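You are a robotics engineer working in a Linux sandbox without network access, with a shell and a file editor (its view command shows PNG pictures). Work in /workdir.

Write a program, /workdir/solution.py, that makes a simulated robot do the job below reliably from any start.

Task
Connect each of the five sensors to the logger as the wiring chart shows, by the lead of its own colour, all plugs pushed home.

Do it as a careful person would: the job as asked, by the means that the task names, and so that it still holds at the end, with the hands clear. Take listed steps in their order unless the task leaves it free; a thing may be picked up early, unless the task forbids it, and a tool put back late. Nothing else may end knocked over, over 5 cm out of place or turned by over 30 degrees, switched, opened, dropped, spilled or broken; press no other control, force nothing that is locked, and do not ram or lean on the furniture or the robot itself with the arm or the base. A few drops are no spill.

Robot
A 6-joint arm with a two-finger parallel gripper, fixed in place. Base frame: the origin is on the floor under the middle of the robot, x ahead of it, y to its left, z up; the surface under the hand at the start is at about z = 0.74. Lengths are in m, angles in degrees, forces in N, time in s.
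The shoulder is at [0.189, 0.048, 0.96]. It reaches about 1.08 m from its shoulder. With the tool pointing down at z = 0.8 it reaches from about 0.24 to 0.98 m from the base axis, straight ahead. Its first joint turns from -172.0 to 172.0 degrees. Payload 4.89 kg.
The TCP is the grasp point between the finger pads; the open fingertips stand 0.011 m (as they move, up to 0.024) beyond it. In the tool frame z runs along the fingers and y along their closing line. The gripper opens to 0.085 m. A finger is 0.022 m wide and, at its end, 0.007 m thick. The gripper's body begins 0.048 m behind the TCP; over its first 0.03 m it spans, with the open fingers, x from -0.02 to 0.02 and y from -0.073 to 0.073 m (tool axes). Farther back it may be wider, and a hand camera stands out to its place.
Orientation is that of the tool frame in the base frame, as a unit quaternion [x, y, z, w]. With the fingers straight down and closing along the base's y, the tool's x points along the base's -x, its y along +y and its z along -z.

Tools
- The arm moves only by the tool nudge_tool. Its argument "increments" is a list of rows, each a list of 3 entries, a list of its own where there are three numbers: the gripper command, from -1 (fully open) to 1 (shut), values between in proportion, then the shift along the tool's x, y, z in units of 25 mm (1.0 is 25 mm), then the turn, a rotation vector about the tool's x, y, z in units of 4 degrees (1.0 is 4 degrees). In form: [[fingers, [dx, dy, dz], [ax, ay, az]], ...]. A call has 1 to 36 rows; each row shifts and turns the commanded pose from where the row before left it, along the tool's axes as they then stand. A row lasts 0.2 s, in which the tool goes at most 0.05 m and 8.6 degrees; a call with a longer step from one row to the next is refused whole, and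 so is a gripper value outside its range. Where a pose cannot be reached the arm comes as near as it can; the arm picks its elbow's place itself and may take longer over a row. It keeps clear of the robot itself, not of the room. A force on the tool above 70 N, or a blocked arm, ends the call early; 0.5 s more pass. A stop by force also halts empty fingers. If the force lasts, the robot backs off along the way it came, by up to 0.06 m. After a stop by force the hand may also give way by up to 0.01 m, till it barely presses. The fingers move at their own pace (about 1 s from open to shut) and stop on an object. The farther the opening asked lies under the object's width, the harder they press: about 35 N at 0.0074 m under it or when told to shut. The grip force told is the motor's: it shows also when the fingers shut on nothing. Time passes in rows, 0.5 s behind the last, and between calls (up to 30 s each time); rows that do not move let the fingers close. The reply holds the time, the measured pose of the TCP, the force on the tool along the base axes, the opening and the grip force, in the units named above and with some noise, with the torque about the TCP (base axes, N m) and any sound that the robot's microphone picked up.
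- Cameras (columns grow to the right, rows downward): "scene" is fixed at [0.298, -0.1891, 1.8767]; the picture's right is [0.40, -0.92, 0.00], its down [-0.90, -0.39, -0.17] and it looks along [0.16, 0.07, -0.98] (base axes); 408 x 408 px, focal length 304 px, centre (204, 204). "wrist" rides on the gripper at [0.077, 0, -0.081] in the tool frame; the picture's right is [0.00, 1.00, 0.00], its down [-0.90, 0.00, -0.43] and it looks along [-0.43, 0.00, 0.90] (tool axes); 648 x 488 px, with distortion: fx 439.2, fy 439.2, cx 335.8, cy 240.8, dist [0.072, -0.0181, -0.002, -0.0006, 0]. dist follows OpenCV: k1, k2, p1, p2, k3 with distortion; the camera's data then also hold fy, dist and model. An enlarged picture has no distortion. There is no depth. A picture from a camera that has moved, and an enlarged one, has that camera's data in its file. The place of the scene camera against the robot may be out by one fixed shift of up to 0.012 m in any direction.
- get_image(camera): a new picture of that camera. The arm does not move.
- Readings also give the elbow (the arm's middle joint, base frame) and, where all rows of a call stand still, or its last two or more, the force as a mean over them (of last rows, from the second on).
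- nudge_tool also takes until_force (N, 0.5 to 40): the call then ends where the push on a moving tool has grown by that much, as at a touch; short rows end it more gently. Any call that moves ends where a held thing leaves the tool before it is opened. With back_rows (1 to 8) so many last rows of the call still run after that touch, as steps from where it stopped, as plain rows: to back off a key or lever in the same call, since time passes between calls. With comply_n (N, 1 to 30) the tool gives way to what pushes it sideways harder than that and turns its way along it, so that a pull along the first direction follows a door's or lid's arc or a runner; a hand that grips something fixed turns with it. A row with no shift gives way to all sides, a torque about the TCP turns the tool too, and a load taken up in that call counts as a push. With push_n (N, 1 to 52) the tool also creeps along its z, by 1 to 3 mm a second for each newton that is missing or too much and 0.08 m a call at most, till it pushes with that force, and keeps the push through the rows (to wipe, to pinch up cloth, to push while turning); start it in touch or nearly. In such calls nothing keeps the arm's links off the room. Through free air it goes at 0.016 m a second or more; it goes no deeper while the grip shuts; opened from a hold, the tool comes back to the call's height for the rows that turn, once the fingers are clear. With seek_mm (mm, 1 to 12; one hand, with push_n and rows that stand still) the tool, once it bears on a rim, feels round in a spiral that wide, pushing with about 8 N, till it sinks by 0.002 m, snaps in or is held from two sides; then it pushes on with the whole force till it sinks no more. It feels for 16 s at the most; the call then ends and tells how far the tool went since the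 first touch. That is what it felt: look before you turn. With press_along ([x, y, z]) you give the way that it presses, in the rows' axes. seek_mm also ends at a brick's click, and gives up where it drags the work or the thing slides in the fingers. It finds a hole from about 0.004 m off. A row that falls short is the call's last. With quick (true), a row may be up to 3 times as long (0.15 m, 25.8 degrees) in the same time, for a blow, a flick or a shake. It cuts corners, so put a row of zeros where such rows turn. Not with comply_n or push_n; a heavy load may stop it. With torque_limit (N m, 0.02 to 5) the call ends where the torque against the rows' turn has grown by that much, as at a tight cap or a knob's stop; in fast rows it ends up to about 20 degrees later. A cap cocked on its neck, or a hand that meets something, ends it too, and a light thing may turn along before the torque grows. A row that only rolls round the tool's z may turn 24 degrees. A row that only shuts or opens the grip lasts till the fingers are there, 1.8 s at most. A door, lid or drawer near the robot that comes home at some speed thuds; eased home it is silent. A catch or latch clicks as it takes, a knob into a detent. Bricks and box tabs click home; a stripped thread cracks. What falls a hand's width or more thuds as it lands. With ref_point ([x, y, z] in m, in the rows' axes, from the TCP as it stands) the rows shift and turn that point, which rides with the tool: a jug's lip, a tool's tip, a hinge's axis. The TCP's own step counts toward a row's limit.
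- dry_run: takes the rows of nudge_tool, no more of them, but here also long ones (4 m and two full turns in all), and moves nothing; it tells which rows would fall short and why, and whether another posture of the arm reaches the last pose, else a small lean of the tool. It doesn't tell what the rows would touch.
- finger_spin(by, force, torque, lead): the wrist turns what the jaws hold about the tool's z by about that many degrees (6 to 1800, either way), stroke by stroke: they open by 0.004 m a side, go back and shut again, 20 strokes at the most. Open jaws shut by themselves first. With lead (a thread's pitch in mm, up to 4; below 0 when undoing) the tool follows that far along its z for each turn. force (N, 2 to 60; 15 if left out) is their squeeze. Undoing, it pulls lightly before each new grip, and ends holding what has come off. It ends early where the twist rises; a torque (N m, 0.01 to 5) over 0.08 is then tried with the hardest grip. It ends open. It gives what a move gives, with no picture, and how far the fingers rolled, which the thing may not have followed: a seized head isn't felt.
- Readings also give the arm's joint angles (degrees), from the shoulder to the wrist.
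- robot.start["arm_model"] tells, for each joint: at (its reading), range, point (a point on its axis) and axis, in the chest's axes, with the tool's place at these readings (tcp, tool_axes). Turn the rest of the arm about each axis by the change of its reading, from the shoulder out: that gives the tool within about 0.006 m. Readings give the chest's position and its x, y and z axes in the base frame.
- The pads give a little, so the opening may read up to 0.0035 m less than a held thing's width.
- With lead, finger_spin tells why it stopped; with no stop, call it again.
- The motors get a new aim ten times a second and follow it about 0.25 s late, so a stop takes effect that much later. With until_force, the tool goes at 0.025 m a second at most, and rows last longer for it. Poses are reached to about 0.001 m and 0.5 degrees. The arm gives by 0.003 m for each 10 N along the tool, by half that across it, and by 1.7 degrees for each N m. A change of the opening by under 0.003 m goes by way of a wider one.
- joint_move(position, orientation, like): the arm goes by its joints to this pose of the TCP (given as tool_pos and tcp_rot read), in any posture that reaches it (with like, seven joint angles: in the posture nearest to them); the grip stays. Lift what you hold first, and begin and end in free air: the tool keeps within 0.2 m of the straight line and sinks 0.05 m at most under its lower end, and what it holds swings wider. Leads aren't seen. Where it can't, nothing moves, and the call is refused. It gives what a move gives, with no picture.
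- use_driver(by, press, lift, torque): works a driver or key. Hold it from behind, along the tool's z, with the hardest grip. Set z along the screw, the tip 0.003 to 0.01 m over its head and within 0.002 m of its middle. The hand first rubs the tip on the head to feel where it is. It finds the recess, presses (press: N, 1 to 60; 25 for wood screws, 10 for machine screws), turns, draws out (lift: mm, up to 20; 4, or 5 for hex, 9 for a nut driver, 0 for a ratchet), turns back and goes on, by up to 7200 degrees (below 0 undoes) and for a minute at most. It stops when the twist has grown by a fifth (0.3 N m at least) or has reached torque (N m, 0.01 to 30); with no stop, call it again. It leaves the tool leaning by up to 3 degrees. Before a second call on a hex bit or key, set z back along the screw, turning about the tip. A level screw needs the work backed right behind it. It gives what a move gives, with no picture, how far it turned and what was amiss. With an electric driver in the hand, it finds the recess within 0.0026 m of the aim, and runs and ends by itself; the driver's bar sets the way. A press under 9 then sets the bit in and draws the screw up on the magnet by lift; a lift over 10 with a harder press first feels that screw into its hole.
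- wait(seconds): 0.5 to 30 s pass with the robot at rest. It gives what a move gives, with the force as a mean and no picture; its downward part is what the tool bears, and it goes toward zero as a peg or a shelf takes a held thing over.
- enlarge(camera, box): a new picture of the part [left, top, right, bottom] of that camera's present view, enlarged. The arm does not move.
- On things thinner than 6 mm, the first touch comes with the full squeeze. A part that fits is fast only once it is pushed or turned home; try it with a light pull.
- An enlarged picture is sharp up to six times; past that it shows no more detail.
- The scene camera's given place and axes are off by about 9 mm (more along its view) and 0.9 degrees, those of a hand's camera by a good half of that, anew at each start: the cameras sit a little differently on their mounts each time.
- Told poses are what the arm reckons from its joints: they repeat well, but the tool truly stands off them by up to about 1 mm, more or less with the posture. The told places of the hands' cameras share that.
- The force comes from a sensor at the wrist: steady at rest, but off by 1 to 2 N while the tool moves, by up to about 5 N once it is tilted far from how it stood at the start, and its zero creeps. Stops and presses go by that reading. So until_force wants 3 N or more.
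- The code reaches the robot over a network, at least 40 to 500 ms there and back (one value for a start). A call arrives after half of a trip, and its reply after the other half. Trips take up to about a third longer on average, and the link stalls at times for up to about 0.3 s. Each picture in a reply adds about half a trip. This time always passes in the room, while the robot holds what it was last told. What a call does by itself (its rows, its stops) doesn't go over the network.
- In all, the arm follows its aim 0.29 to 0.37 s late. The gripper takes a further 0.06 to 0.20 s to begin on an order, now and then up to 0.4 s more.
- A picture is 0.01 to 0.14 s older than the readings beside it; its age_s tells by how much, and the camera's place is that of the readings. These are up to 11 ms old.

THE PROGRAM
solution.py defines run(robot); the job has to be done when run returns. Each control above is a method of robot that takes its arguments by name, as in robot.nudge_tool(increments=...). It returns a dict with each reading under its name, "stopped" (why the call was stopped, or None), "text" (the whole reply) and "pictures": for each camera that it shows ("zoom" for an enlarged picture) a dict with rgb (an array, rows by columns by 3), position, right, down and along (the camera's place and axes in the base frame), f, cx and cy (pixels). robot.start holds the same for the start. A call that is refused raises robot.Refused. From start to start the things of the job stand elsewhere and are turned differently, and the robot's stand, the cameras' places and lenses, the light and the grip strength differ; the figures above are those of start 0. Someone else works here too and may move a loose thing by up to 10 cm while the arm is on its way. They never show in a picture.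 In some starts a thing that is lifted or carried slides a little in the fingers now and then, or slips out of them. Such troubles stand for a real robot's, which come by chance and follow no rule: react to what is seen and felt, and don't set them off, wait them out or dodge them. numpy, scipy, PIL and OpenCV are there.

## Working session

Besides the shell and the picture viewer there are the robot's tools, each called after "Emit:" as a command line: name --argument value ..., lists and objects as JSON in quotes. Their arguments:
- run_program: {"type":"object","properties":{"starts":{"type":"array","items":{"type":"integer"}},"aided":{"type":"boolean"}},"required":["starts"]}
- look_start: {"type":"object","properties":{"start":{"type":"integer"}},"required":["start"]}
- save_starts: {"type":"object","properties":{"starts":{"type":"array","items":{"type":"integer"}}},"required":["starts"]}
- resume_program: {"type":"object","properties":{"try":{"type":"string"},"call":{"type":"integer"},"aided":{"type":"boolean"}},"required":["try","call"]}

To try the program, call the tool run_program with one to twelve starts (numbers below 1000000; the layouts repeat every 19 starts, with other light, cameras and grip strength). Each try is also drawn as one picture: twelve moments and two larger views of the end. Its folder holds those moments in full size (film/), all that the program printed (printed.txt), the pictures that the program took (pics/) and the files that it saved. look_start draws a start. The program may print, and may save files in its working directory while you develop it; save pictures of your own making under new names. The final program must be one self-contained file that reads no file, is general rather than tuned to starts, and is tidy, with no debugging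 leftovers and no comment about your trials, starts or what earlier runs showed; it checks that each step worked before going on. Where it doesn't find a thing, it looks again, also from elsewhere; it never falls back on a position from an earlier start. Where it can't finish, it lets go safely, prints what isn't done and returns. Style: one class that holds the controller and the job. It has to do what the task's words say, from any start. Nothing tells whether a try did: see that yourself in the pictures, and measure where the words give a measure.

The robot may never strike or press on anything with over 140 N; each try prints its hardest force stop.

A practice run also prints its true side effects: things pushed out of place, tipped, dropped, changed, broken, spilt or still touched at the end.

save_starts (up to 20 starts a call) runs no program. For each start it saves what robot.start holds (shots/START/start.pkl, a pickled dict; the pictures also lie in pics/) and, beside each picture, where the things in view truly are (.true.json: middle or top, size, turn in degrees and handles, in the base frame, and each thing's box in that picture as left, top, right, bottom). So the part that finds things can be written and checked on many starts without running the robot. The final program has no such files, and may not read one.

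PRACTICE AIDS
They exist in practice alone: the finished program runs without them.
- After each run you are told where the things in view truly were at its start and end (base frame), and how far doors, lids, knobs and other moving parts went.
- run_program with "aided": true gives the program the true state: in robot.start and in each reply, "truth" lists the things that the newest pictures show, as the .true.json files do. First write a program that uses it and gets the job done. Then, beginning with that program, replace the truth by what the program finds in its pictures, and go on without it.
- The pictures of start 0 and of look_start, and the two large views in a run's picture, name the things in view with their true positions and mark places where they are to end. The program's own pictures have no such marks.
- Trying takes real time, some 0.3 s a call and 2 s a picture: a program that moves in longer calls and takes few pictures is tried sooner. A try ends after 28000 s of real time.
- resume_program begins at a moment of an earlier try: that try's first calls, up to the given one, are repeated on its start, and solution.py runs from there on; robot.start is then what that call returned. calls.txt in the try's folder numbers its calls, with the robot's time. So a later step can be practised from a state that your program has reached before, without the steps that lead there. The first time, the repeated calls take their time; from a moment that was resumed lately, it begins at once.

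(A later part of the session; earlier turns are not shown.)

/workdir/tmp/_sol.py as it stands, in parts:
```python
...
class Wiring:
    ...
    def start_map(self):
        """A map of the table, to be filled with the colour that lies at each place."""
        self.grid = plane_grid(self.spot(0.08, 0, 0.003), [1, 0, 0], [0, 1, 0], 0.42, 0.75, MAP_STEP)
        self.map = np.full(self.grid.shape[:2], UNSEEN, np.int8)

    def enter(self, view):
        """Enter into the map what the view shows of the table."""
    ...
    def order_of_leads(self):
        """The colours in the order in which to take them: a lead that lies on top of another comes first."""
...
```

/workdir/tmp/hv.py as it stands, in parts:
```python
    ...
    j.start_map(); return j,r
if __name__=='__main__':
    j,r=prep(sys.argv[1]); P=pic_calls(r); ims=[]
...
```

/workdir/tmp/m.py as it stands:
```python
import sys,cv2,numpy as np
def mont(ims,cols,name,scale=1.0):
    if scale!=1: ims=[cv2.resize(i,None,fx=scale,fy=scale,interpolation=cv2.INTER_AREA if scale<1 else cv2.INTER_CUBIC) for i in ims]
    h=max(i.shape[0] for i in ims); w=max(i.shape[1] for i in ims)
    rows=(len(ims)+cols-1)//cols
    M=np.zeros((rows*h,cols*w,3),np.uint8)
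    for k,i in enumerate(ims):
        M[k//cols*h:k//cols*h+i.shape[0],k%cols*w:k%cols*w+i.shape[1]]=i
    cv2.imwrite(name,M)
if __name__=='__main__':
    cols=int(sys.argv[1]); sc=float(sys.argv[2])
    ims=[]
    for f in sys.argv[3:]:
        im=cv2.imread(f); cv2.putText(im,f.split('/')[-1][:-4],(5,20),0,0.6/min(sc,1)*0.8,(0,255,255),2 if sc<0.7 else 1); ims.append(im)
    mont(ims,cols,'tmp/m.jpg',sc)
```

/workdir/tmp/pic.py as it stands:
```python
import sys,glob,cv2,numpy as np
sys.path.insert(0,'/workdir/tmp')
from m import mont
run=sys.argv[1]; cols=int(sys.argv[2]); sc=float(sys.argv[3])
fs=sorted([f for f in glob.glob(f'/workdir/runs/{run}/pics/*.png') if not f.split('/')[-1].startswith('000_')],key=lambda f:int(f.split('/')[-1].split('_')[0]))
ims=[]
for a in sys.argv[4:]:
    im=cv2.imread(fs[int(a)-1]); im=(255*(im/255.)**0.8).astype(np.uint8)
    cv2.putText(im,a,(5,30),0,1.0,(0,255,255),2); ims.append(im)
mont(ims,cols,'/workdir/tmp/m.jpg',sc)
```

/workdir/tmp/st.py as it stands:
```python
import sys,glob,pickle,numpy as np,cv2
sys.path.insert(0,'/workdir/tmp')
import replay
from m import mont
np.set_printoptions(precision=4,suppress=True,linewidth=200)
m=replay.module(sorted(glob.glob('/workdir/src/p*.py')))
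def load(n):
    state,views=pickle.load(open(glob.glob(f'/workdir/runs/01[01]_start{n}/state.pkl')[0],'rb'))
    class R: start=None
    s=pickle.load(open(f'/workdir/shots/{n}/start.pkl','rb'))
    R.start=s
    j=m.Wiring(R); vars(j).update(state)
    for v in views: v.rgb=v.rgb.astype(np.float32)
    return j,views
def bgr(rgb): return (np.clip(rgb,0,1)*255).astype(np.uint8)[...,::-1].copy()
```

View /workdir/tmp/m.jpg

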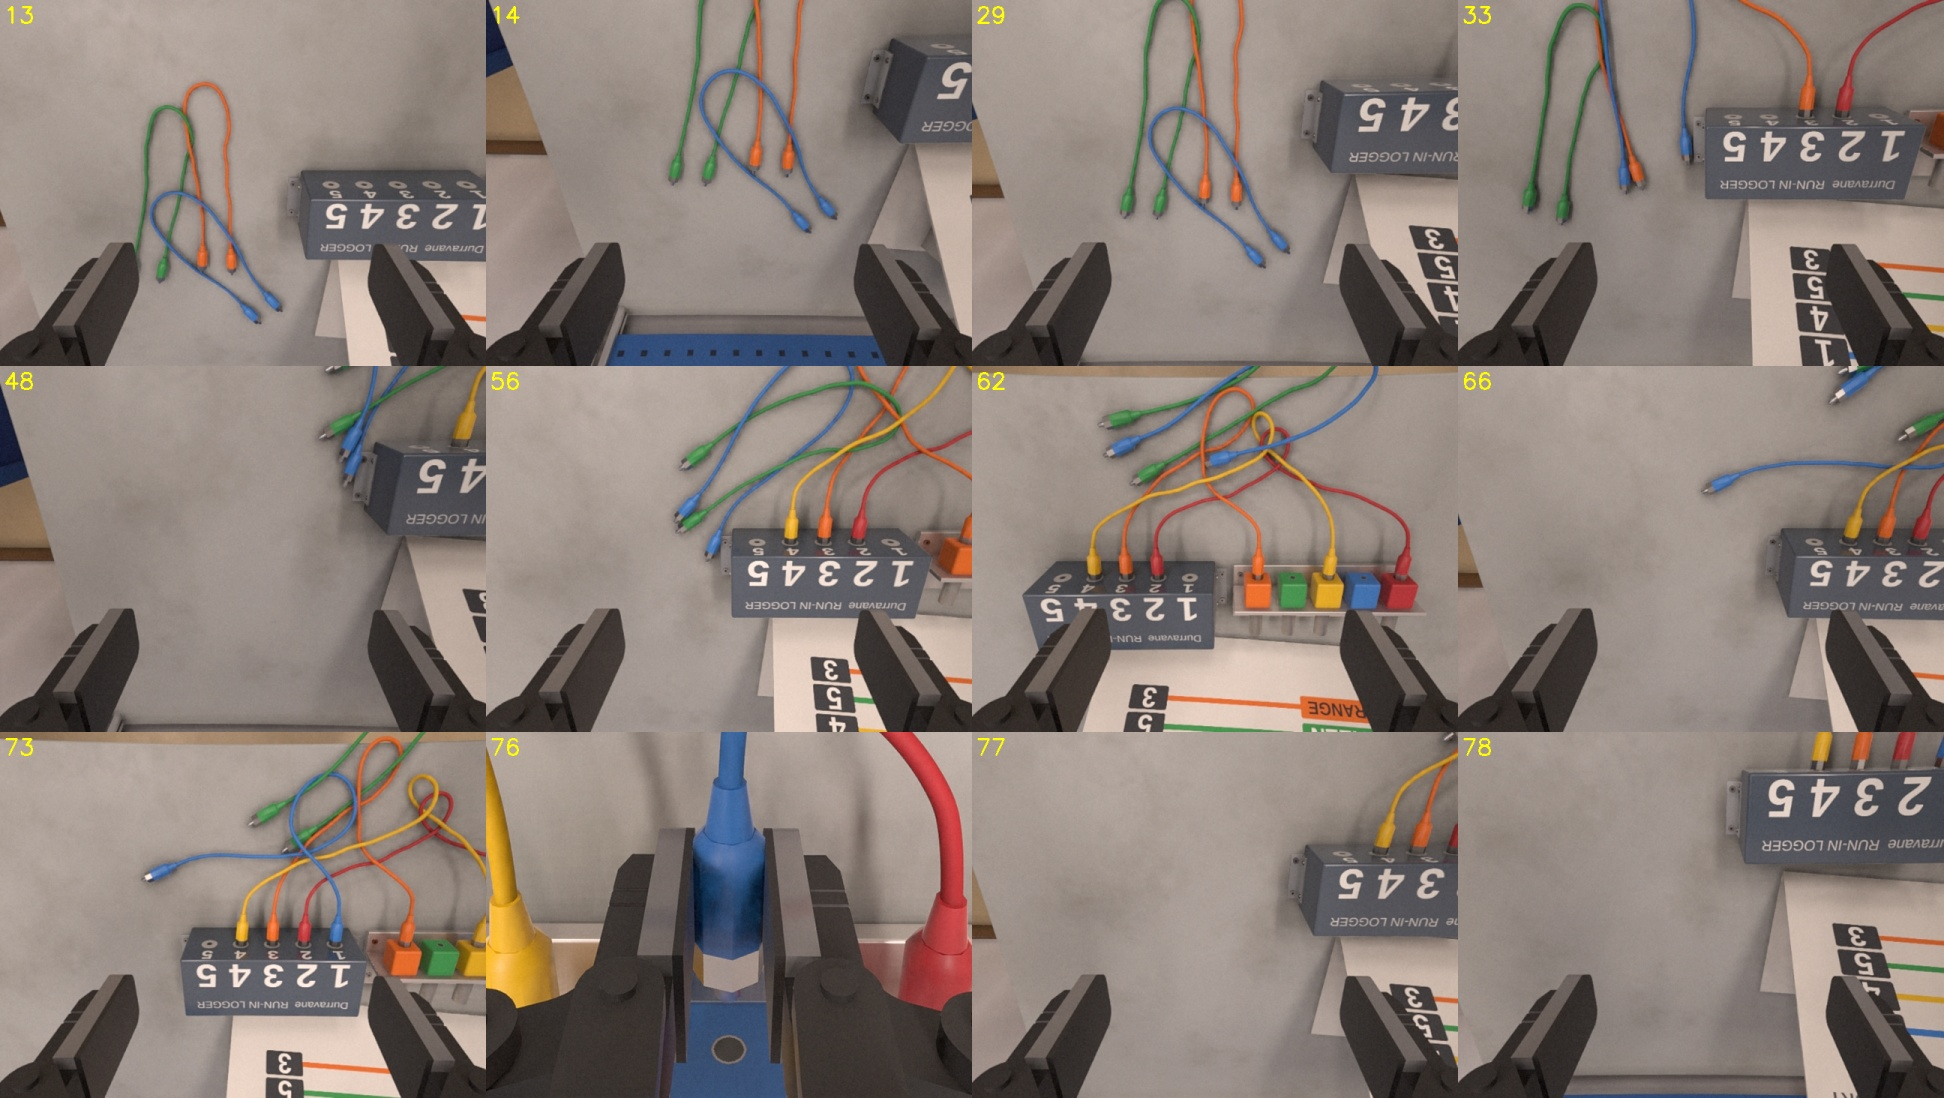

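```bash
cd /workdir && grep -n "order_of_leads" runs/014_start2[01]/log.txt | cut -c1-200; python3 tmp/pic.py 014_start21 3 1.0 14 79 80 81 82 83
```

```text
runs/014_start20/log.txt:43:< order_of_leads [] = [orange, red, yellow, green, blue] (0.5s)
runs/014_start21/log.txt:43:< order_of_leads [] = [red, orange, yellow, blue, green] (0.6s)
```

View /workdir/tmp/m.jpg

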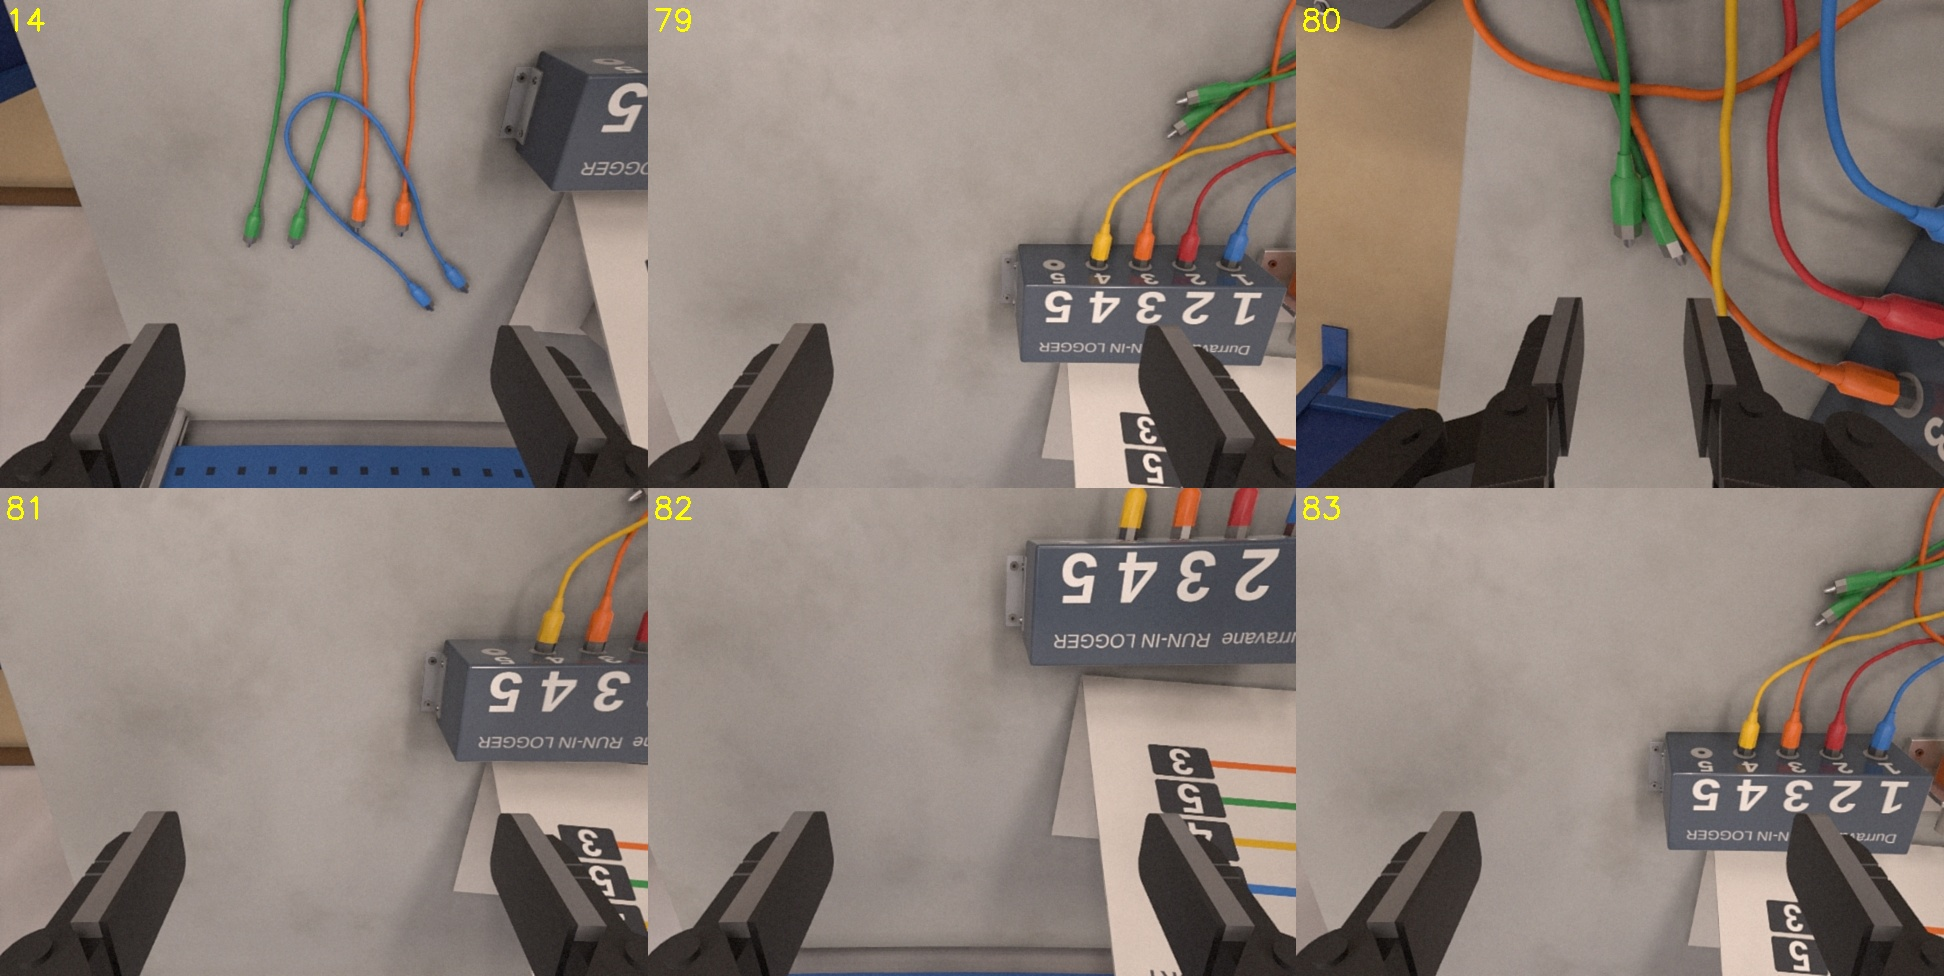

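View /workdir/runs/014_start21/film.png

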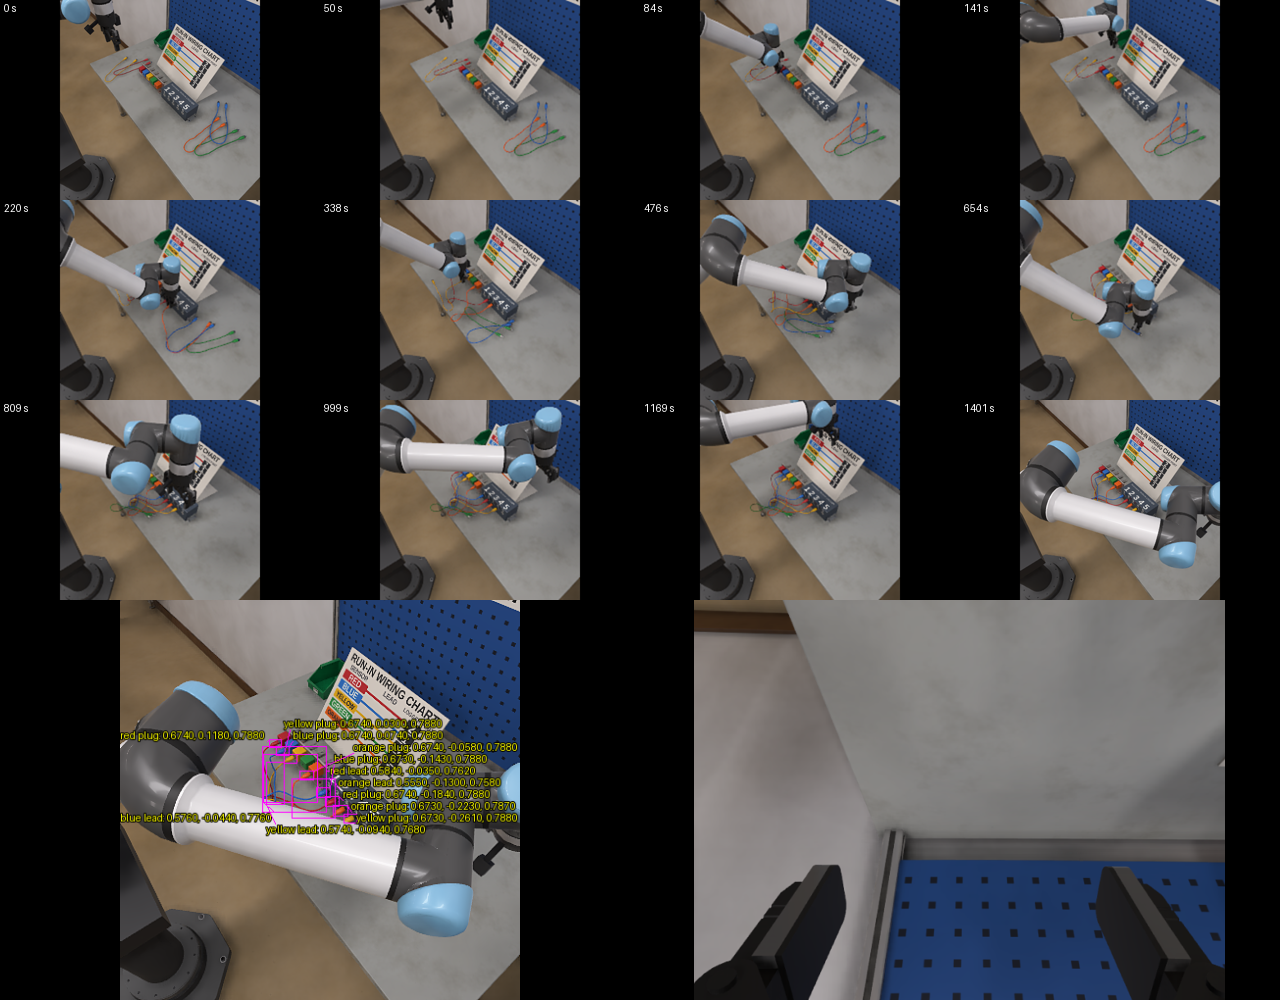

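```bash
cd /workdir && python3 tmp/pic.py 014_start20 4 0.75 32 33 36 37 38 39 44 46 47 49 50 53
```

```text
(no output)
```

View /workdir/tmp/m.jpg

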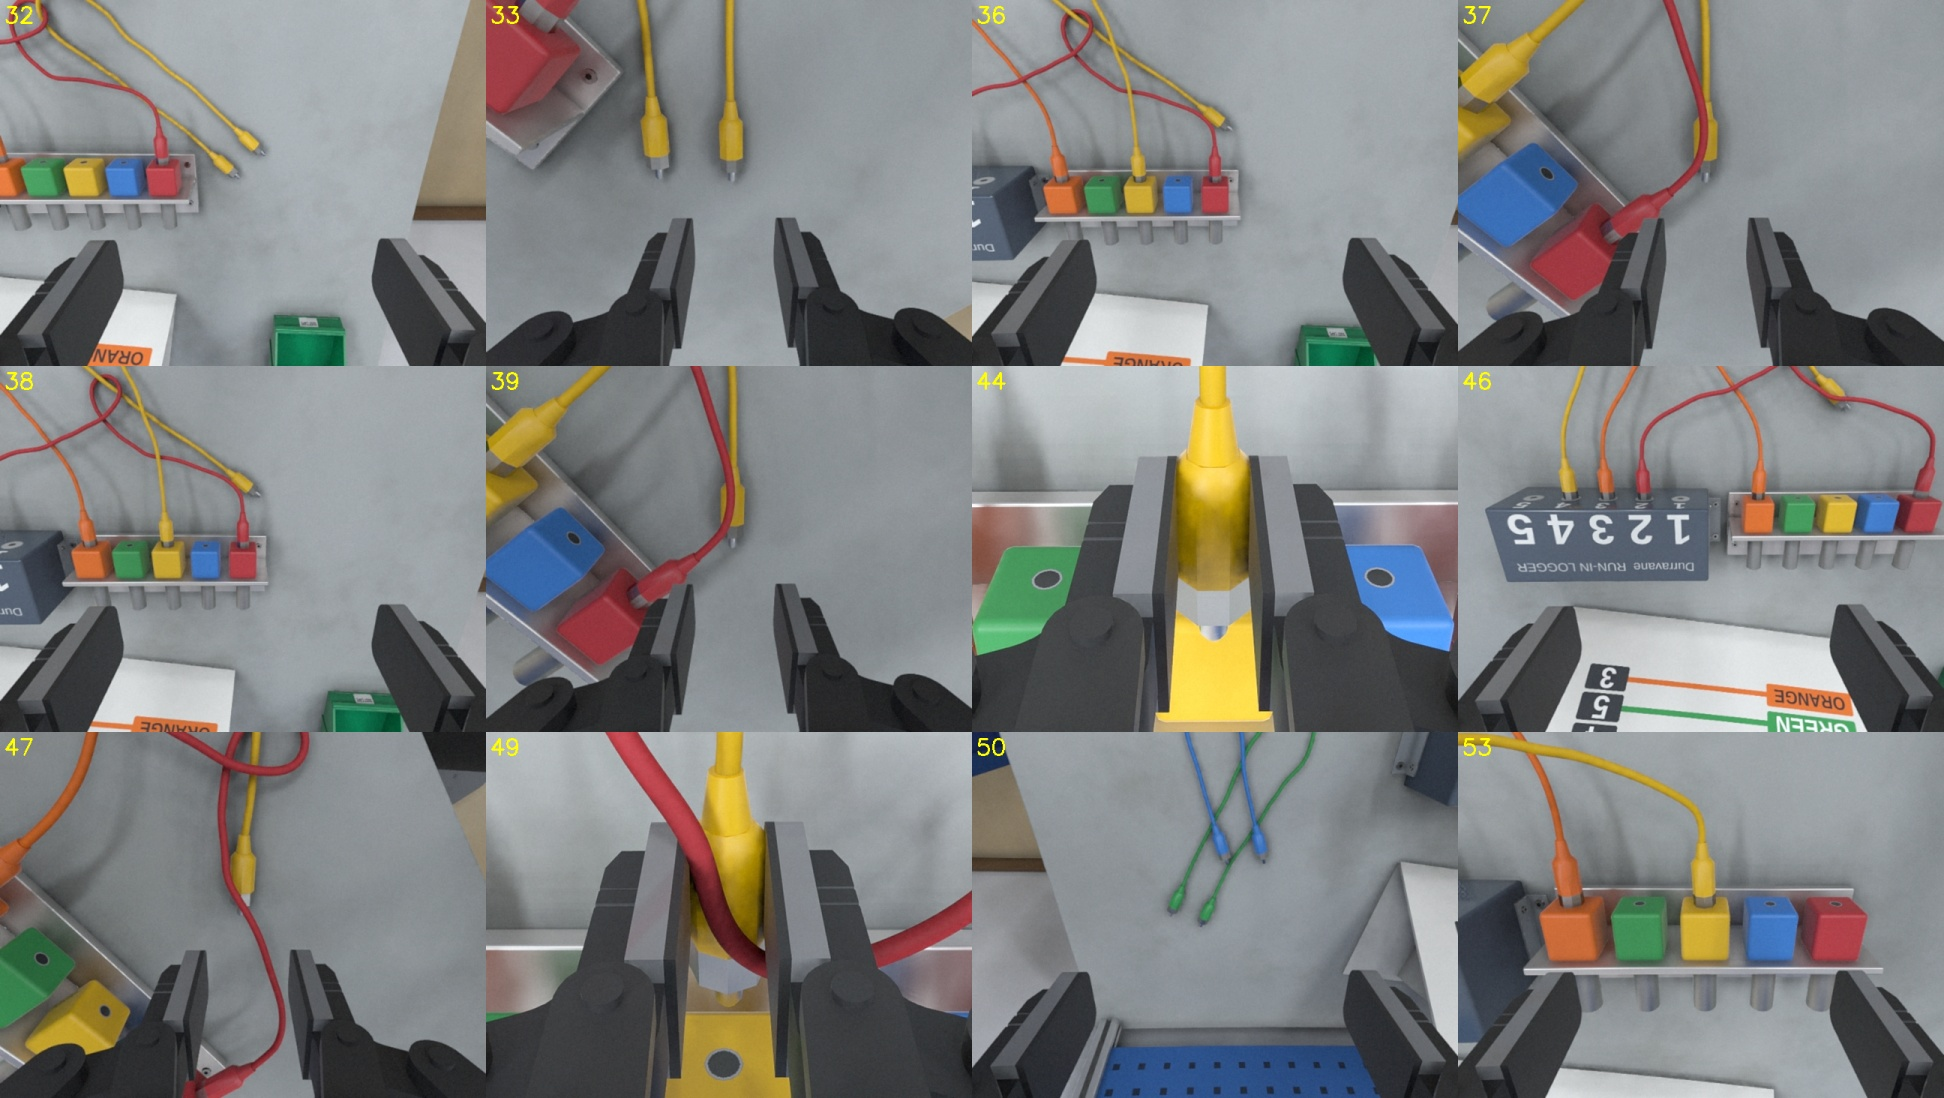

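```bash
cd /workdir && grep -n "stopped\|heard: .*pop" runs/014_start20/log.txt | cut -c1-220; awk '/#247 /,/#280 /' runs/014_start20/log.txt | cut -c1-190
```

```text
11:    #10 nudge_tool 20 {until_force:4} t 13.8 [ 0.3919 -0.2538  0.7635] F [0.2 0.  1.1] op 0.0295 0.1 stopped in row 9: the force on the tool changed by as much as was asked; the commanded pose now lies on the row's li
54:    #42 nudge_tool 7 {until_force:4} t 60.1 [ 0.6651 -0.514   0.7632] F [ 0.1 -0.2  0.7] op 0.0304 0 stopped in row 7: the force on the tool changed by as much as was asked; the commanded pose now lies on the row's li
99:    #75 nudge_tool 7 {until_force:4} t 105.2 [ 0.4435 -0.5437  0.7631] F [0.1 0.  0.6] op 0.0304 0 stopped in row 7: the force on the tool changed by as much as was asked; the commanded pose now lies on the row's line
144:    #108 nudge_tool 7 {until_force:4} t 151.2 [0.6413 0.0204 0.7632] F [0.  0.3 0.4] op 0.0301 0 stopped in row 7: the force on the tool changed by as much as was asked; the commanded pose now lies on the row's line,
189:    #141 nudge_tool 7 {until_force:4} t 196 [0.6497 0.0628 0.7634] F [0.1 0.  0.7] op 0.0304 0 stopped in row 7: the force on the tool changed by as much as was asked; the commanded pose now lies on the row's line, a
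236:    #176 nudge_tool 7 {until_force:4} t 245.2 [0.4758 0.0651 0.7635] F [ 0.4 -0.1  0.7] op 0.0301 0 stopped in row 7: the force on the tool changed by as much as was asked; the commanded pose now lies on the row's li
305:    #224 nudge_tool 9  t 314.9 [ 0.44   -0.1199  0.8067] F [0.7 0.2 0.3] op 0.014 37.8 heard: pop
347:    #254 nudge_tool 7 {until_force:4} t 356.6 [ 0.3839 -0.1317  0.7631] F [0.1 0.7 1.9] op 0.0304 0.1 stopped in row 6: the force on the tool changed by as much as was asked; the commanded pose now lies on the row's 
377:    #275 nudge_tool 15  t 387 [ 0.5721 -0.6827  1.0544] F [-0.25  0.32  1.26] op 0.0851 0 heard: pop
391:    #283 nudge_tool 7 {until_force:4} t 400 [ 0.7291 -0.6978  0.7656] F [-0.6  0.5  1.3] op 0.0295 0.1 stopped in row 7: the force on the tool changed by as much as was asked; the commanded pose now lies on the row's
431:    #307 nudge_tool 7 {until_force:4} t 436.3 [ 0.7045 -0.5764  0.7633] F [-0.2  1.1  1.2] op 0.0301 0.1 stopped in row 7: the force on the tool changed by as much as was asked; the commanded pose now lies on the row
482:    #343 nudge_tool 7 {until_force:4} t 484.9 [ 0.6818 -0.717   0.7656] F [-0.5  0.8  1.3] op 0.0301 0 stopped in row 7: the force on the tool changed by as much as was asked; the commanded pose now lies on the row's
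504:    #359 nudge_tool 7 {until_force:4} t 508.5 [ 0.6574 -0.6083  0.7633] F [0.3 0.5 1.3] op 0.0301 0.3 stopped in row 7: the force on the tool changed by as much as was asked; the commanded pose now lies on the row's 
557:    #397 nudge_tool 7 {until_force:4} t 561.8 [ 0.4729 -0.5536  0.7637] F [-0.8  0.8  0.6] op 0.0184 0.1 stopped in row 7: the force on the tool changed by as much as was asked; the commanded pose now lies on the row
578:    #412 nudge_tool 7 {until_force:4} t 584.9 [ 0.4283 -0.5416  0.767 ] F [-0.5  0.1  0.7] op 0.0245 0.1 stopped in row 5: the force on the tool changed by as much as was asked; the commanded pose now lies on the row
622:    #444 nudge_tool 7 {until_force:4} t 628.1 [ 0.3874 -0.4349  0.7636] F [-0.2  0.4  0.8] op 0.0301 0.1 stopped in row 7: the force on the tool changed by as much as was asked; the commanded pose now lies on the row
640:    #457 nudge_tool 4 {until_force:4} t 643.9 [ 0.391  -0.2915  0.7718] F [0.1 0.7 1.8] op 0.014 37.6 stopped in row 4: the force on the tool changed by as much as was asked; the commanded pose now lies on the row's 
658:    #468 nudge_tool 7 {until_force:4} t 660 [ 0.3855 -0.3166  0.7641] F [0.  0.6 1.2] op 0.0164 0.1 stopped in row 7: the force on the tool changed by as much as was asked; the commanded pose now lies on the row's li
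666:    #474 nudge_tool 5  t 668.7 [ 0.3343 -0.5048  0.7853] F [ 0.5  1.8 -0.1] op 0.0029 37.9 heard: pop
724:    #506 nudge_tool 7 {until_force:4} t 720.8 [ 0.4279 -0.4734  0.7633] F [-0.5  0.7  1.2] op 0.0301 0 stopped in row 7: the force on the tool changed by as much as was asked; the commanded pose now lies on the row's
899:    #638 nudge_tool 9  t 916.6 [ 0.4392 -0.3342  0.8065] F [ 0.  -0.1  0.5] op 0.0137 38.4 heard: pop
907:    #644 nudge_tool 4  t 923.2 [ 0.3969 -0.1828  0.84  ] F [-0.5 -0.5 -0.4] op 0.0137 37.8 heard: pop
934:    #661 nudge_tool 4 {until_force:4} t 948.2 [0.4154 0.0199 0.7704] F [-0.3 -0.4  0.9] op 0.0059 36.3 stopped in row 4: the force on the tool changed by as much as was asked; the commanded pose now lies on the row's
971:    #680 nudge_tool 7 {until_force:4} t 976.2 [ 0.3506 -0.083   0.7699] F [ 0.7 -0.3  2.7] op 0.0308 0.1 stopped in row 5: the force on the tool changed by as much as was asked; the commanded pose now lies on the row
998:    #698 nudge_tool 7 {until_force:4} t 1001 [ 0.3694 -0.0398  0.7698] F [0.7 0.6 1.6] op 0.0295 0.1 stopped in row 4: the force on the tool changed by as much as was asked; the commanded pose now lies on the row's l
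1004:    #702 nudge_tool 3  t 1007 [0.3801 0.0028 0.7902] F [0.9 0.6 0.3] op 0 30.8 stopped in row 3: the held thing left the tool; the commanded pose is now the measured one
1023:    #713 nudge_tool 7 {until_force:4} t 1023 [ 0.3709 -0.0494  0.7691] F [1.2 0.5 1.9] op 0.0295 0.1 stopped in row 5: the force on the tool changed by as much as was asked; the commanded pose now lies on the row's 
1050:    #731 nudge_tool 7 {until_force:4} t 1049 [ 0.3445 -0.0266  0.7657] F [0.5 0.5 0.1] op 0.0304 0.1 stopped in row 6: the force on the tool changed by as much as was asked; the commanded pose now lies on the row's 
1056:    #735 nudge_tool 3  t 1054 [0.3761 0.0053 0.7905] F [ 0.2  0.3 -0.9] op 0.0157 38.1 stopped in row 3: the held thing left the tool; the commanded pose is now the measured one
1062:    #738 nudge_tool 4  t 1058 [0.368  0.0134 0.7904] F [0.8 0.4 0. ] op 0.0157 37.7 stopped in row 4: the held thing left the tool; the commanded pose is now the measured one
1064:    #740 nudge_tool 6 {until_force:4} t 1062 [ 0.3443 -0.0269  0.7706] F [1.1 0.4 1.8] op 0.004 38.3 stops so far: 1, the hardest at 70 N | stopped in row 6: the force on the tool passed its limit at 70 N (the readi
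1236:    #875 nudge_tool 9  t 1265 [ 0.4389 -0.1202  0.8057] F [ 0.6 -0.1  0. ] op 0.0148 37.3 heard: pop | stops so far: 1, the hardest at 70 N
    #247 nudge_tool 3  t 344.6 [ 0.471  -0.4128  0.8605] F [0.  0.  0.1] op 0.0236 0.1 
> connect_one_end [yellow] 
    #248 nudge_tool 8  t 346.8 [ 0.4547 -0.2661  1.0633] F [0.04 0.83 0.68] op 0.0851 0 
    #249 get_image pic46
< search [yellow] = [{colour=yellow place=[ 0.3816 -0.1299  0.7469] heading=54.17 pitch=0.3873 score=0.6491}] (0.4s)
    #250 nudge_tool 10  t 350 [ 0.3874 -0.1219  0.8599] F [0.51 0.35 0.18] op 0.0304 0 
    #251 get_image pic47
< look_closely [{colour=yellow place=[ 0.3816 -0.1299  0.7469] heading=54.17 pitch=0.3873 score=0.6491}] = {colour=yellow place=[ 0.3838 -0.1312  0.7487] heading=52.71 pitch=0.9885 score=0.8
> take_hold [{colour=yellow spot=[ 0.3838 -0.1312  0.7487] end=[ 0.3838 -0.1312  0.7487] tail=0 radius=0.007 place=[ 0.3838 -0.1312  0.7635] angles=[52.7064  0.      0.    ] opening=0.03 ris
    #252 nudge_tool 4  t 352.1 [ 0.3833 -0.1313  0.8133] F [0.61 0.18 0.56] op 0.0304 0.1 
    #253 nudge_tool 10 {until_force:4} t 354.8 [ 0.3837 -0.1321  0.7695] F [0.5 0.7 0.6] op 0.0304 0 
    #254 nudge_tool 7 {until_force:4} t 356.6 [ 0.3839 -0.1317  0.7631] F [0.1 0.7 1.9] op 0.0304 0.1 stopped in row 6: the force on the tool changed by as much as was asked; the commanded p
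    #255 nudge_tool 3  t 357.9 [ 0.3839 -0.1315  0.7677] F [0.3 0.5 0.4] op 0.0304 0 
    #256 nudge_tool 1  t 359.4 [ 0.3839 -0.1315  0.7677] F [0.25 0.61 0.3 ] op 0.0148 37.6 
    #257 nudge_tool 3  t 360.7 [ 0.3835 -0.1313  0.8073] F [ 0.7  0.8 -0.5] op 0.0148 37.6 
    #258 enlarge pic48
< held_plug [] = [{place=[ 0.3844 -0.1307  0.7878] heading=52.28 pitch=2.038 score=0.6492 offset=[ 0.001  -0.0004 -0.0195] tilt=[-0.4398  1.935   0.    ]}, <view 48>] (0.4s)
> carry [{place=[ 0.4891 -0.1196  0.7882] heading=0.262}] 
    #259 nudge_tool 2  t 362.3 [ 0.3836 -0.1317  0.8402] F [ 0.7  0.5 -0.6] op 0.0148 37.9 
    #260 nudge_tool 8  t 364.6 [ 0.3944 -0.1202  0.8396] F [ 0.1 -0.3  0.5] op 0.0151 37.7 
    #261 nudge_tool 2  t 365.6 [ 0.4339 -0.1198  0.8397] F [-0.2  0.3  0.2] op 0.0151 37 
    #262 nudge_tool 2  t 366.7 [ 0.4436 -0.1193  0.8065] F [-0.1  0.   0.1] op 0.0148 37.6 
> insert [{place=[ 0.4891 -0.1196  0.7882] heading=0.262}] 
    #263 nudge_tool 2  t 367.8 [ 0.4435 -0.1193  0.8066] F [-0.2 -0.4 -0.7] op 0.0148 37.5 
    #264 enlarge pic49
< held_plug [] = [{place=[ 0.4433 -0.1198  0.7881] heading=0.09674 pitch=1.158 score=0.7268 offset=[-0.0002 -0.0004 -0.0185] tilt=[-0.1652  1.158   0.    ]}, <view 49>] (0.4s)
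    #265 nudge_tool 3  t 369.5 [ 0.4508 -0.1201  0.8067] F [-0.27  0.01  0.32] op 0.0148 38 
< line_up [{place=[ 0.4891 -0.1196  0.7882] heading=0.262}] = [ 0.4593 -0.1194  0.8065] (0.4s)
    #266 nudge_tool 6  t 371.4 [ 0.4632 -0.1201  0.8069] F [-6.19  0.61  2.39] op 0.0148 38.4 
    #267 nudge_tool 5  t 373.1 [ 0.4695 -0.1199  0.8073] F [-20.59  -0.17   7.18] op 0.0148 37.6 heard: snap
    #268 nudge_tool 4  t 374.6 [ 0.469  -0.1199  0.8069] F [ 1.61 -0.45  1.72] op 0.0148 37.4 
    #269 nudge_tool 3  t 375.9 [ 0.469  -0.1199  0.8068] F [ 5.8   0.91 -0.82] op 0.0148 37.9 
< press [[1.     0.0046 0.    ], [-0.27  0.01  0.32], -5, -0.0035] = True (0.0s)
    #270 nudge_tool 4  t 377.3 [ 0.4693 -0.1198  0.8072] F [-9.11 -1.51  2.45] op 0.0148 37.9 
    #271 nudge_tool 3  t 378.6 [ 0.4697 -0.1199  0.8076] F [-20.73  -0.52   7.36] op 0.0148 38 
< press [[1.     0.0046 0.    ], [-0.27  0.01  0.32], 21, 0.007] = True (0.0s)
    #272 nudge_tool 3  t 379.9 [ 0.4693 -0.1199  0.8072] F [-3.  -1.3  2.4] op 0.0148 37.5 
< insert  = True (0.4s)
    #273 nudge_tool 1  t 382 [ 0.4691 -0.1197  0.8071] F [-0.28  0.12  0.51] op 0.0252 0.1 
    #274 nudge_tool 3  t 383.3 [ 0.4697 -0.1196  0.8597] F [-0.8  0.7 -1.1] op 0.0256 0.4 
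> connect_one_end [green] 
    #275 nudge_tool 15  t 387 [ 0.5721 -0.6827  1.0544] F [-0.25  0.32  1.26] op 0.0851 0 heard: pop
    #276 get_image pic50
< search [green] = [{colour=green place=[ 0.7131 -0.7382  0.7473] heading=-23.51 pitch=-0.5032 score=0.9135}, {colour=green place=[ 0.731  -0.6982  0.7472] heading=-22.35 pitch=-0.7509 score
    #277 nudge_tool 7  t 390.2 [ 0.6853 -0.6793  0.8702] F [0.43 0.38 0.35] op 0.0295 0.1 
    #278 get_image pic51
< look_closely [{colour=green place=[ 0.731  -0.6982  0.7472] heading=-22.35 pitch=-0.7509 score=0.9019}] = {colour=green place=[ 0.7311 -0.6984  0.7473] heading=-22.59 pitch=0.4773 score=0.
> loosen [{colour=green place=[ 0.7311 -0.6984  0.7473] heading=-22.59 pitch=0.4773 score=0.9313}] 
< best_hold [{colour=green place=[ 0.7311 -0.6984  0.7473] heading=-22.59 pitch=0.4773 score=0.9313}] = {colour=green spot=[ 0.7311 -0.6984  0.7473] end=[ 0.7311 -0.6984  0.7473] tail=0 radi
    #279 nudge_tool 3  t 392.6 [ 0.6854 -0.6792  0.8703] F [-0.26  0.65  0.47] op 0.0295 0 
    #280 get_image pic52
```

```bash
cd /workdir/tmp && cat > maps.py <<'EOF'
from st import *
PAL={-2:(90,90,90),-1:(235,235,235),0:(0,0,220),1:(0,130,255),2:(0,200,210),3:(0,150,0),4:(220,80,0),5:(40,40,40)}
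def draw_map(j):
    im=np.zeros(j.map.shape+(3,),np.uint8)
    for k,c in PAL.items(): im[j.map==k]=c
    return im[::-1,::-1][110:530,130:900].copy()
if __name__=='__main__':
  ims=[]
  for n in range(19):
    j,views=load(n); j.seated={}; j.start_map()
    j.table_views=lambda spots:[j.enter(v) for v in views]
    o=j.order_of_leads(); im=draw_map(j); cv2.putText(im,f'{n} '+' '.join(c[0] for c in o),(270,40),0,1.1,(0,255,255),2); ims.append(im)
  mont(ims,4,'m.jpg',0.63)
EOF
python3 maps.py
```

```text
(no output)
```

View /workdir/tmp/m.jpg

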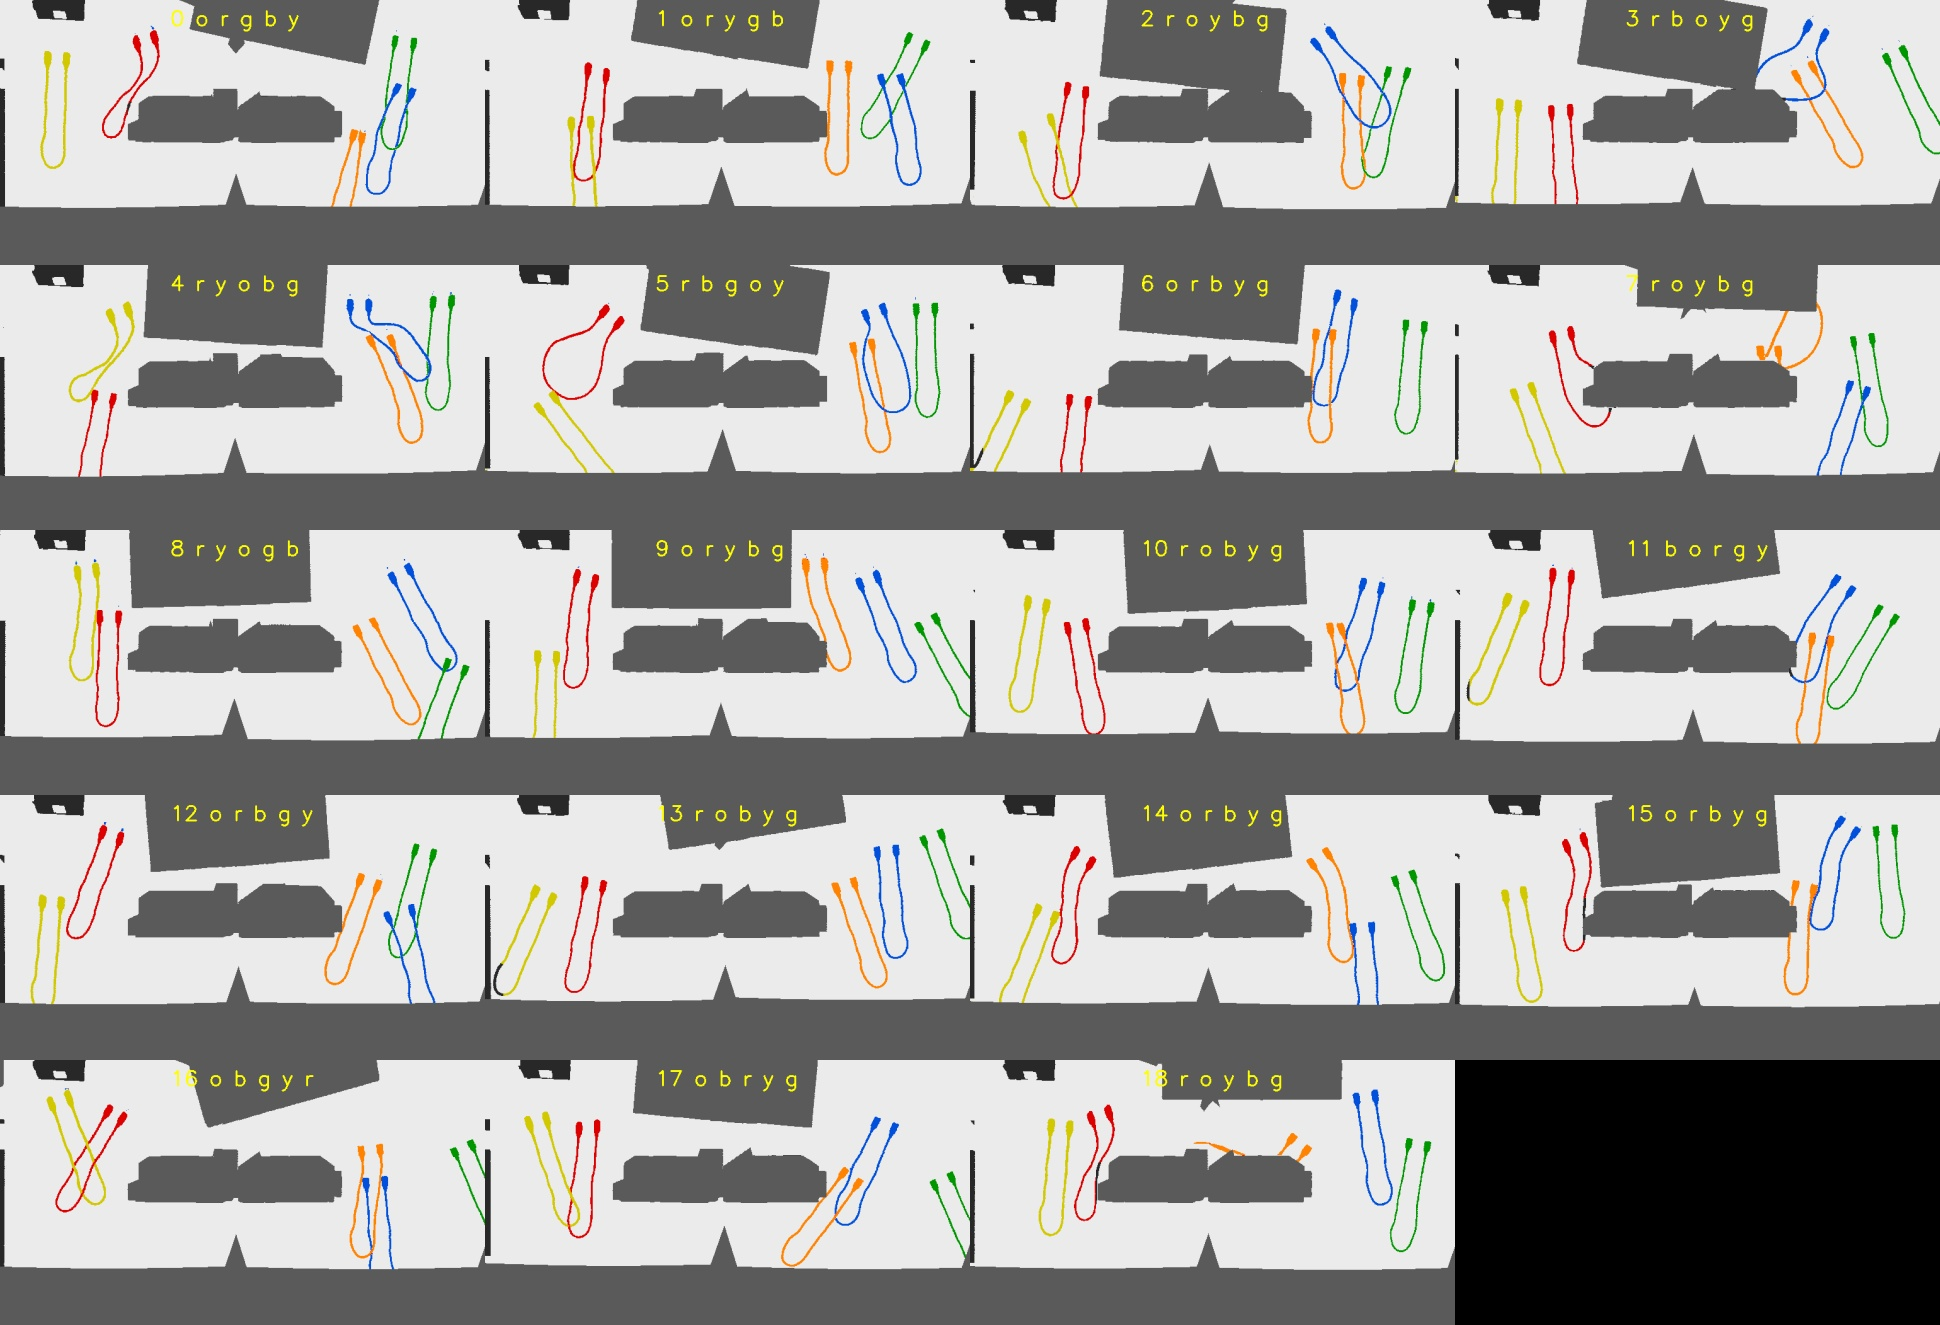

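```bash
cd /workdir; for s in 22 24 25 10 23; do echo == $s; python3 tmp/dg.py 014_start$s | grep -v "grip c[0-9.]* IN$" | cut -c1-170; done; grep -B7 "left the tool" runs/014_start21/log.txt | cut -c1-170 | head -12; grep -c "left the tool" runs/01[234]*/log.txt
```

```text
== 22
#101 t157 blue p25(0.910,-0.433)h-28 LOOSEN p26 blue body(0.910,-0.433) c2.3 lean26 MOVE (-0.178,-0.103)
#120 t191 blue p28(0.737,-0.537)h-86 grip c1.5 notin notin notin !! the plug would not go in. MOVE (-0.030,0.052)
#193 t315 blue p38(0.726,-0.459)h-54 grip c2.7 rise IN
#371 t588 green p58(0.838,-0.625)h22 LOOSEN p59 green cable(0.805,-0.639) c3.7 lean28 MOVE (-0.103,0.103)
#458 t721 inspect re:-0.6 or:-0.3 ye:-0.3 gr:-0.3 bl:-0.5 2:-1.0 3:-1.0 4:-1.9 5:-1.0 1:-1.1
== 24
#105 t174 yellow p25(0.513,0.240)h38 LOOSEN p26 yellow pin(0.539,0.263) c4.7 MOVE (0.032,-0.032)
#225 t375 orange p40(0.670,-0.559)h-8 grip c3.2 notin IN
#271 t451 blue p46(0.530,-0.462)h-38 LOOSEN p47 blue pin(0.556,-0.484) c3.1 lean26 !! the fingers did not shut on the lead alone.
#316 t540 blue p53(0.512,-0.446)h-44 LOOSEN p54 blue body(0.508,-0.443) c3.7 lean26 MOVE (-0.048,-0.028)
#365 t623 green p60(0.769,-0.663)h1 LOOSEN p61 green body(0.769,-0.663) c1.8 lean26 MOVE (-0.062,0.108)
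#451 t766 inspect re:-0.8 or:1.1 ye:-0.8 gr:-0.6 bl:-0.7 2:-0.4 3:-0.3 4:-0.3 5:-0.3 1:-0.3
#455 t771 push_home re:-0.8 or:-0.1 ye:-0.7 gr:-0.7 bl:-0.7 2:-0.3 3:-0.3 4:-0.2 5:-0.2 1:-0.3
== 25
#35 t56 orange p17(0.757,-0.406)h-3 grip c2.8 rise SEEK *snap * IN
#70 t117 orange p21(0.688,-0.369)h-10 grip c2.9 rise !! the plug sits badly in the fingers. MOVE (-0.039,0.010)
#101 t166 orange !! the plug is not where it was seen.
#112 t188 orange NOPLUG LOOSEN p42 orange cable(0.432,-0.136) c2.8 MOVE (0.060,-0.060)
#152 t270 orange p44(0.551,-0.172)h31 LOOSEN p45 orange cable(0.523,-0.190) c3.4 lean14 !! the fingers met something on their way down.
#162 t289 swap_ends *pop* SEEK *snap * IN
#189 t336 orange p49(0.534,-0.031)h20 LOOSEN p51 orange cable(0.474,0.064) c9.4 MOVE (-0.000,-0.225)
#210 t376 orange p53(0.491,-0.169)h141 grip c3.5 rise SEEK *snap * IN
#442 t773 green p81(0.782,-0.579)h-4 LOOSEN p82 green body(0.782,-0.579) c1.9 lean26 MOVE (-0.046,0.046)
#529 t918 inspect re:-0.2 or:-0.2 ye:-0.4 gr:-0.5 bl:-0.2 2:0.2 3:-0.3 4:-0.3 5:-0.5 1:-0.3
== 10
#100 t173 orange p25(0.738,-0.399)h10 LOOSEN p26 orange pin(0.771,-0.393) c3.0 MOVE (-0.073,-0.126)
#118 t208 orange p28(0.706,-0.424)h15 grip c3.0 rise IN
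#183 t321 blue p36(0.841,-0.472)h-17 LOOSEN p37 blue body(0.841,-0.472) c1.9 lean26 MOVE (-0.017,0.063)
#273 t480 yellow p47(0.789,0.278)h-11 grip c1.3 SEEK *snap * IN
#347 t607 green p55(0.793,-0.590)h-9 LOOSEN p56 green body(0.793,-0.590) c1.8 lean26 MOVE (-0.060,0.060)
#433 t755 inspect re:0.1 or:-0.3 ye:-0.3 gr:-0.2 bl:0.0 2:-0.6 3:-0.9 4:-0.5 5:-0.7 1:-0.7
== 23
#35 t50 red p17(0.561,0.083)h-11 grip c2.9 rise SEEK *snap * IN
#69 t104 red p21(0.497,0.052)h31 grip c1.4 SEEK *snap * IN
#103 t158 yellow p25(0.752,0.042)h18 grip c1.4 SEEK *snap * IN
#139 t218 yellow p29(0.570,0.063)h68 grip c1.4 SEEK *snap * IN
#176 t280 orange p33(0.690,-0.574)h27 grip c2.7 rise SEEK *snap * IN
#211 t338 orange p37(0.675,-0.633)h-15 grip c1.2 SEEK *snap * IN
#247 t398 blue p42(0.520,-0.498)h-89 p43(0.452,-0.490)h-104 grip c1.1 SEEK *snap * IN
#282 t457 blue p47(0.490,-0.466)h-99 LOOSEN p48 blue pin(0.486,-0.499) c2.2 MOVE (-0.032,-0.032)
#299 t484 blue p50(0.460,-0.498)h-111 grip c1.2 SEEK *snap * IN
#334 t540 green p55(0.782,-0.721)h-6 LOOSEN p56 green cable(0.743,-0.719) c3.9 lean28 MOVE (-0.143,0.083)
#356 t587 green p58(0.662,-0.621)h13 grip c1.3 SEEK *snap * IN
#390 t639 green p62(0.606,-0.712)h-26 grip c1.3 SEEK *snap * IN
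#426 t696 inspect re:0.6 or:0.3 ye:0.2 gr:-0.3 bl:0.5 2:0.3 3:0.8 4:0.1 5:0.3 1:0.1
runs/012_start0/log.txt:0
runs/012_start13/log.txt:0
runs/013_start0/log.txt:0
runs/013_start10/log.txt:0
runs/013_start18/log.txt:0
runs/013_start2/log.txt:0
runs/013_start7/log.txt:0
runs/013_start9/log.txt:0
runs/014_start10/log.txt:0
runs/014_start20/log.txt:3
runs/014_start21/log.txt:0
runs/014_start22/log.txt:0
runs/014_start23/log.txt:0
runs/014_start24/log.txt:0
runs/014_start25/log.txt:0
runs/014_start26/log.txt:0
```

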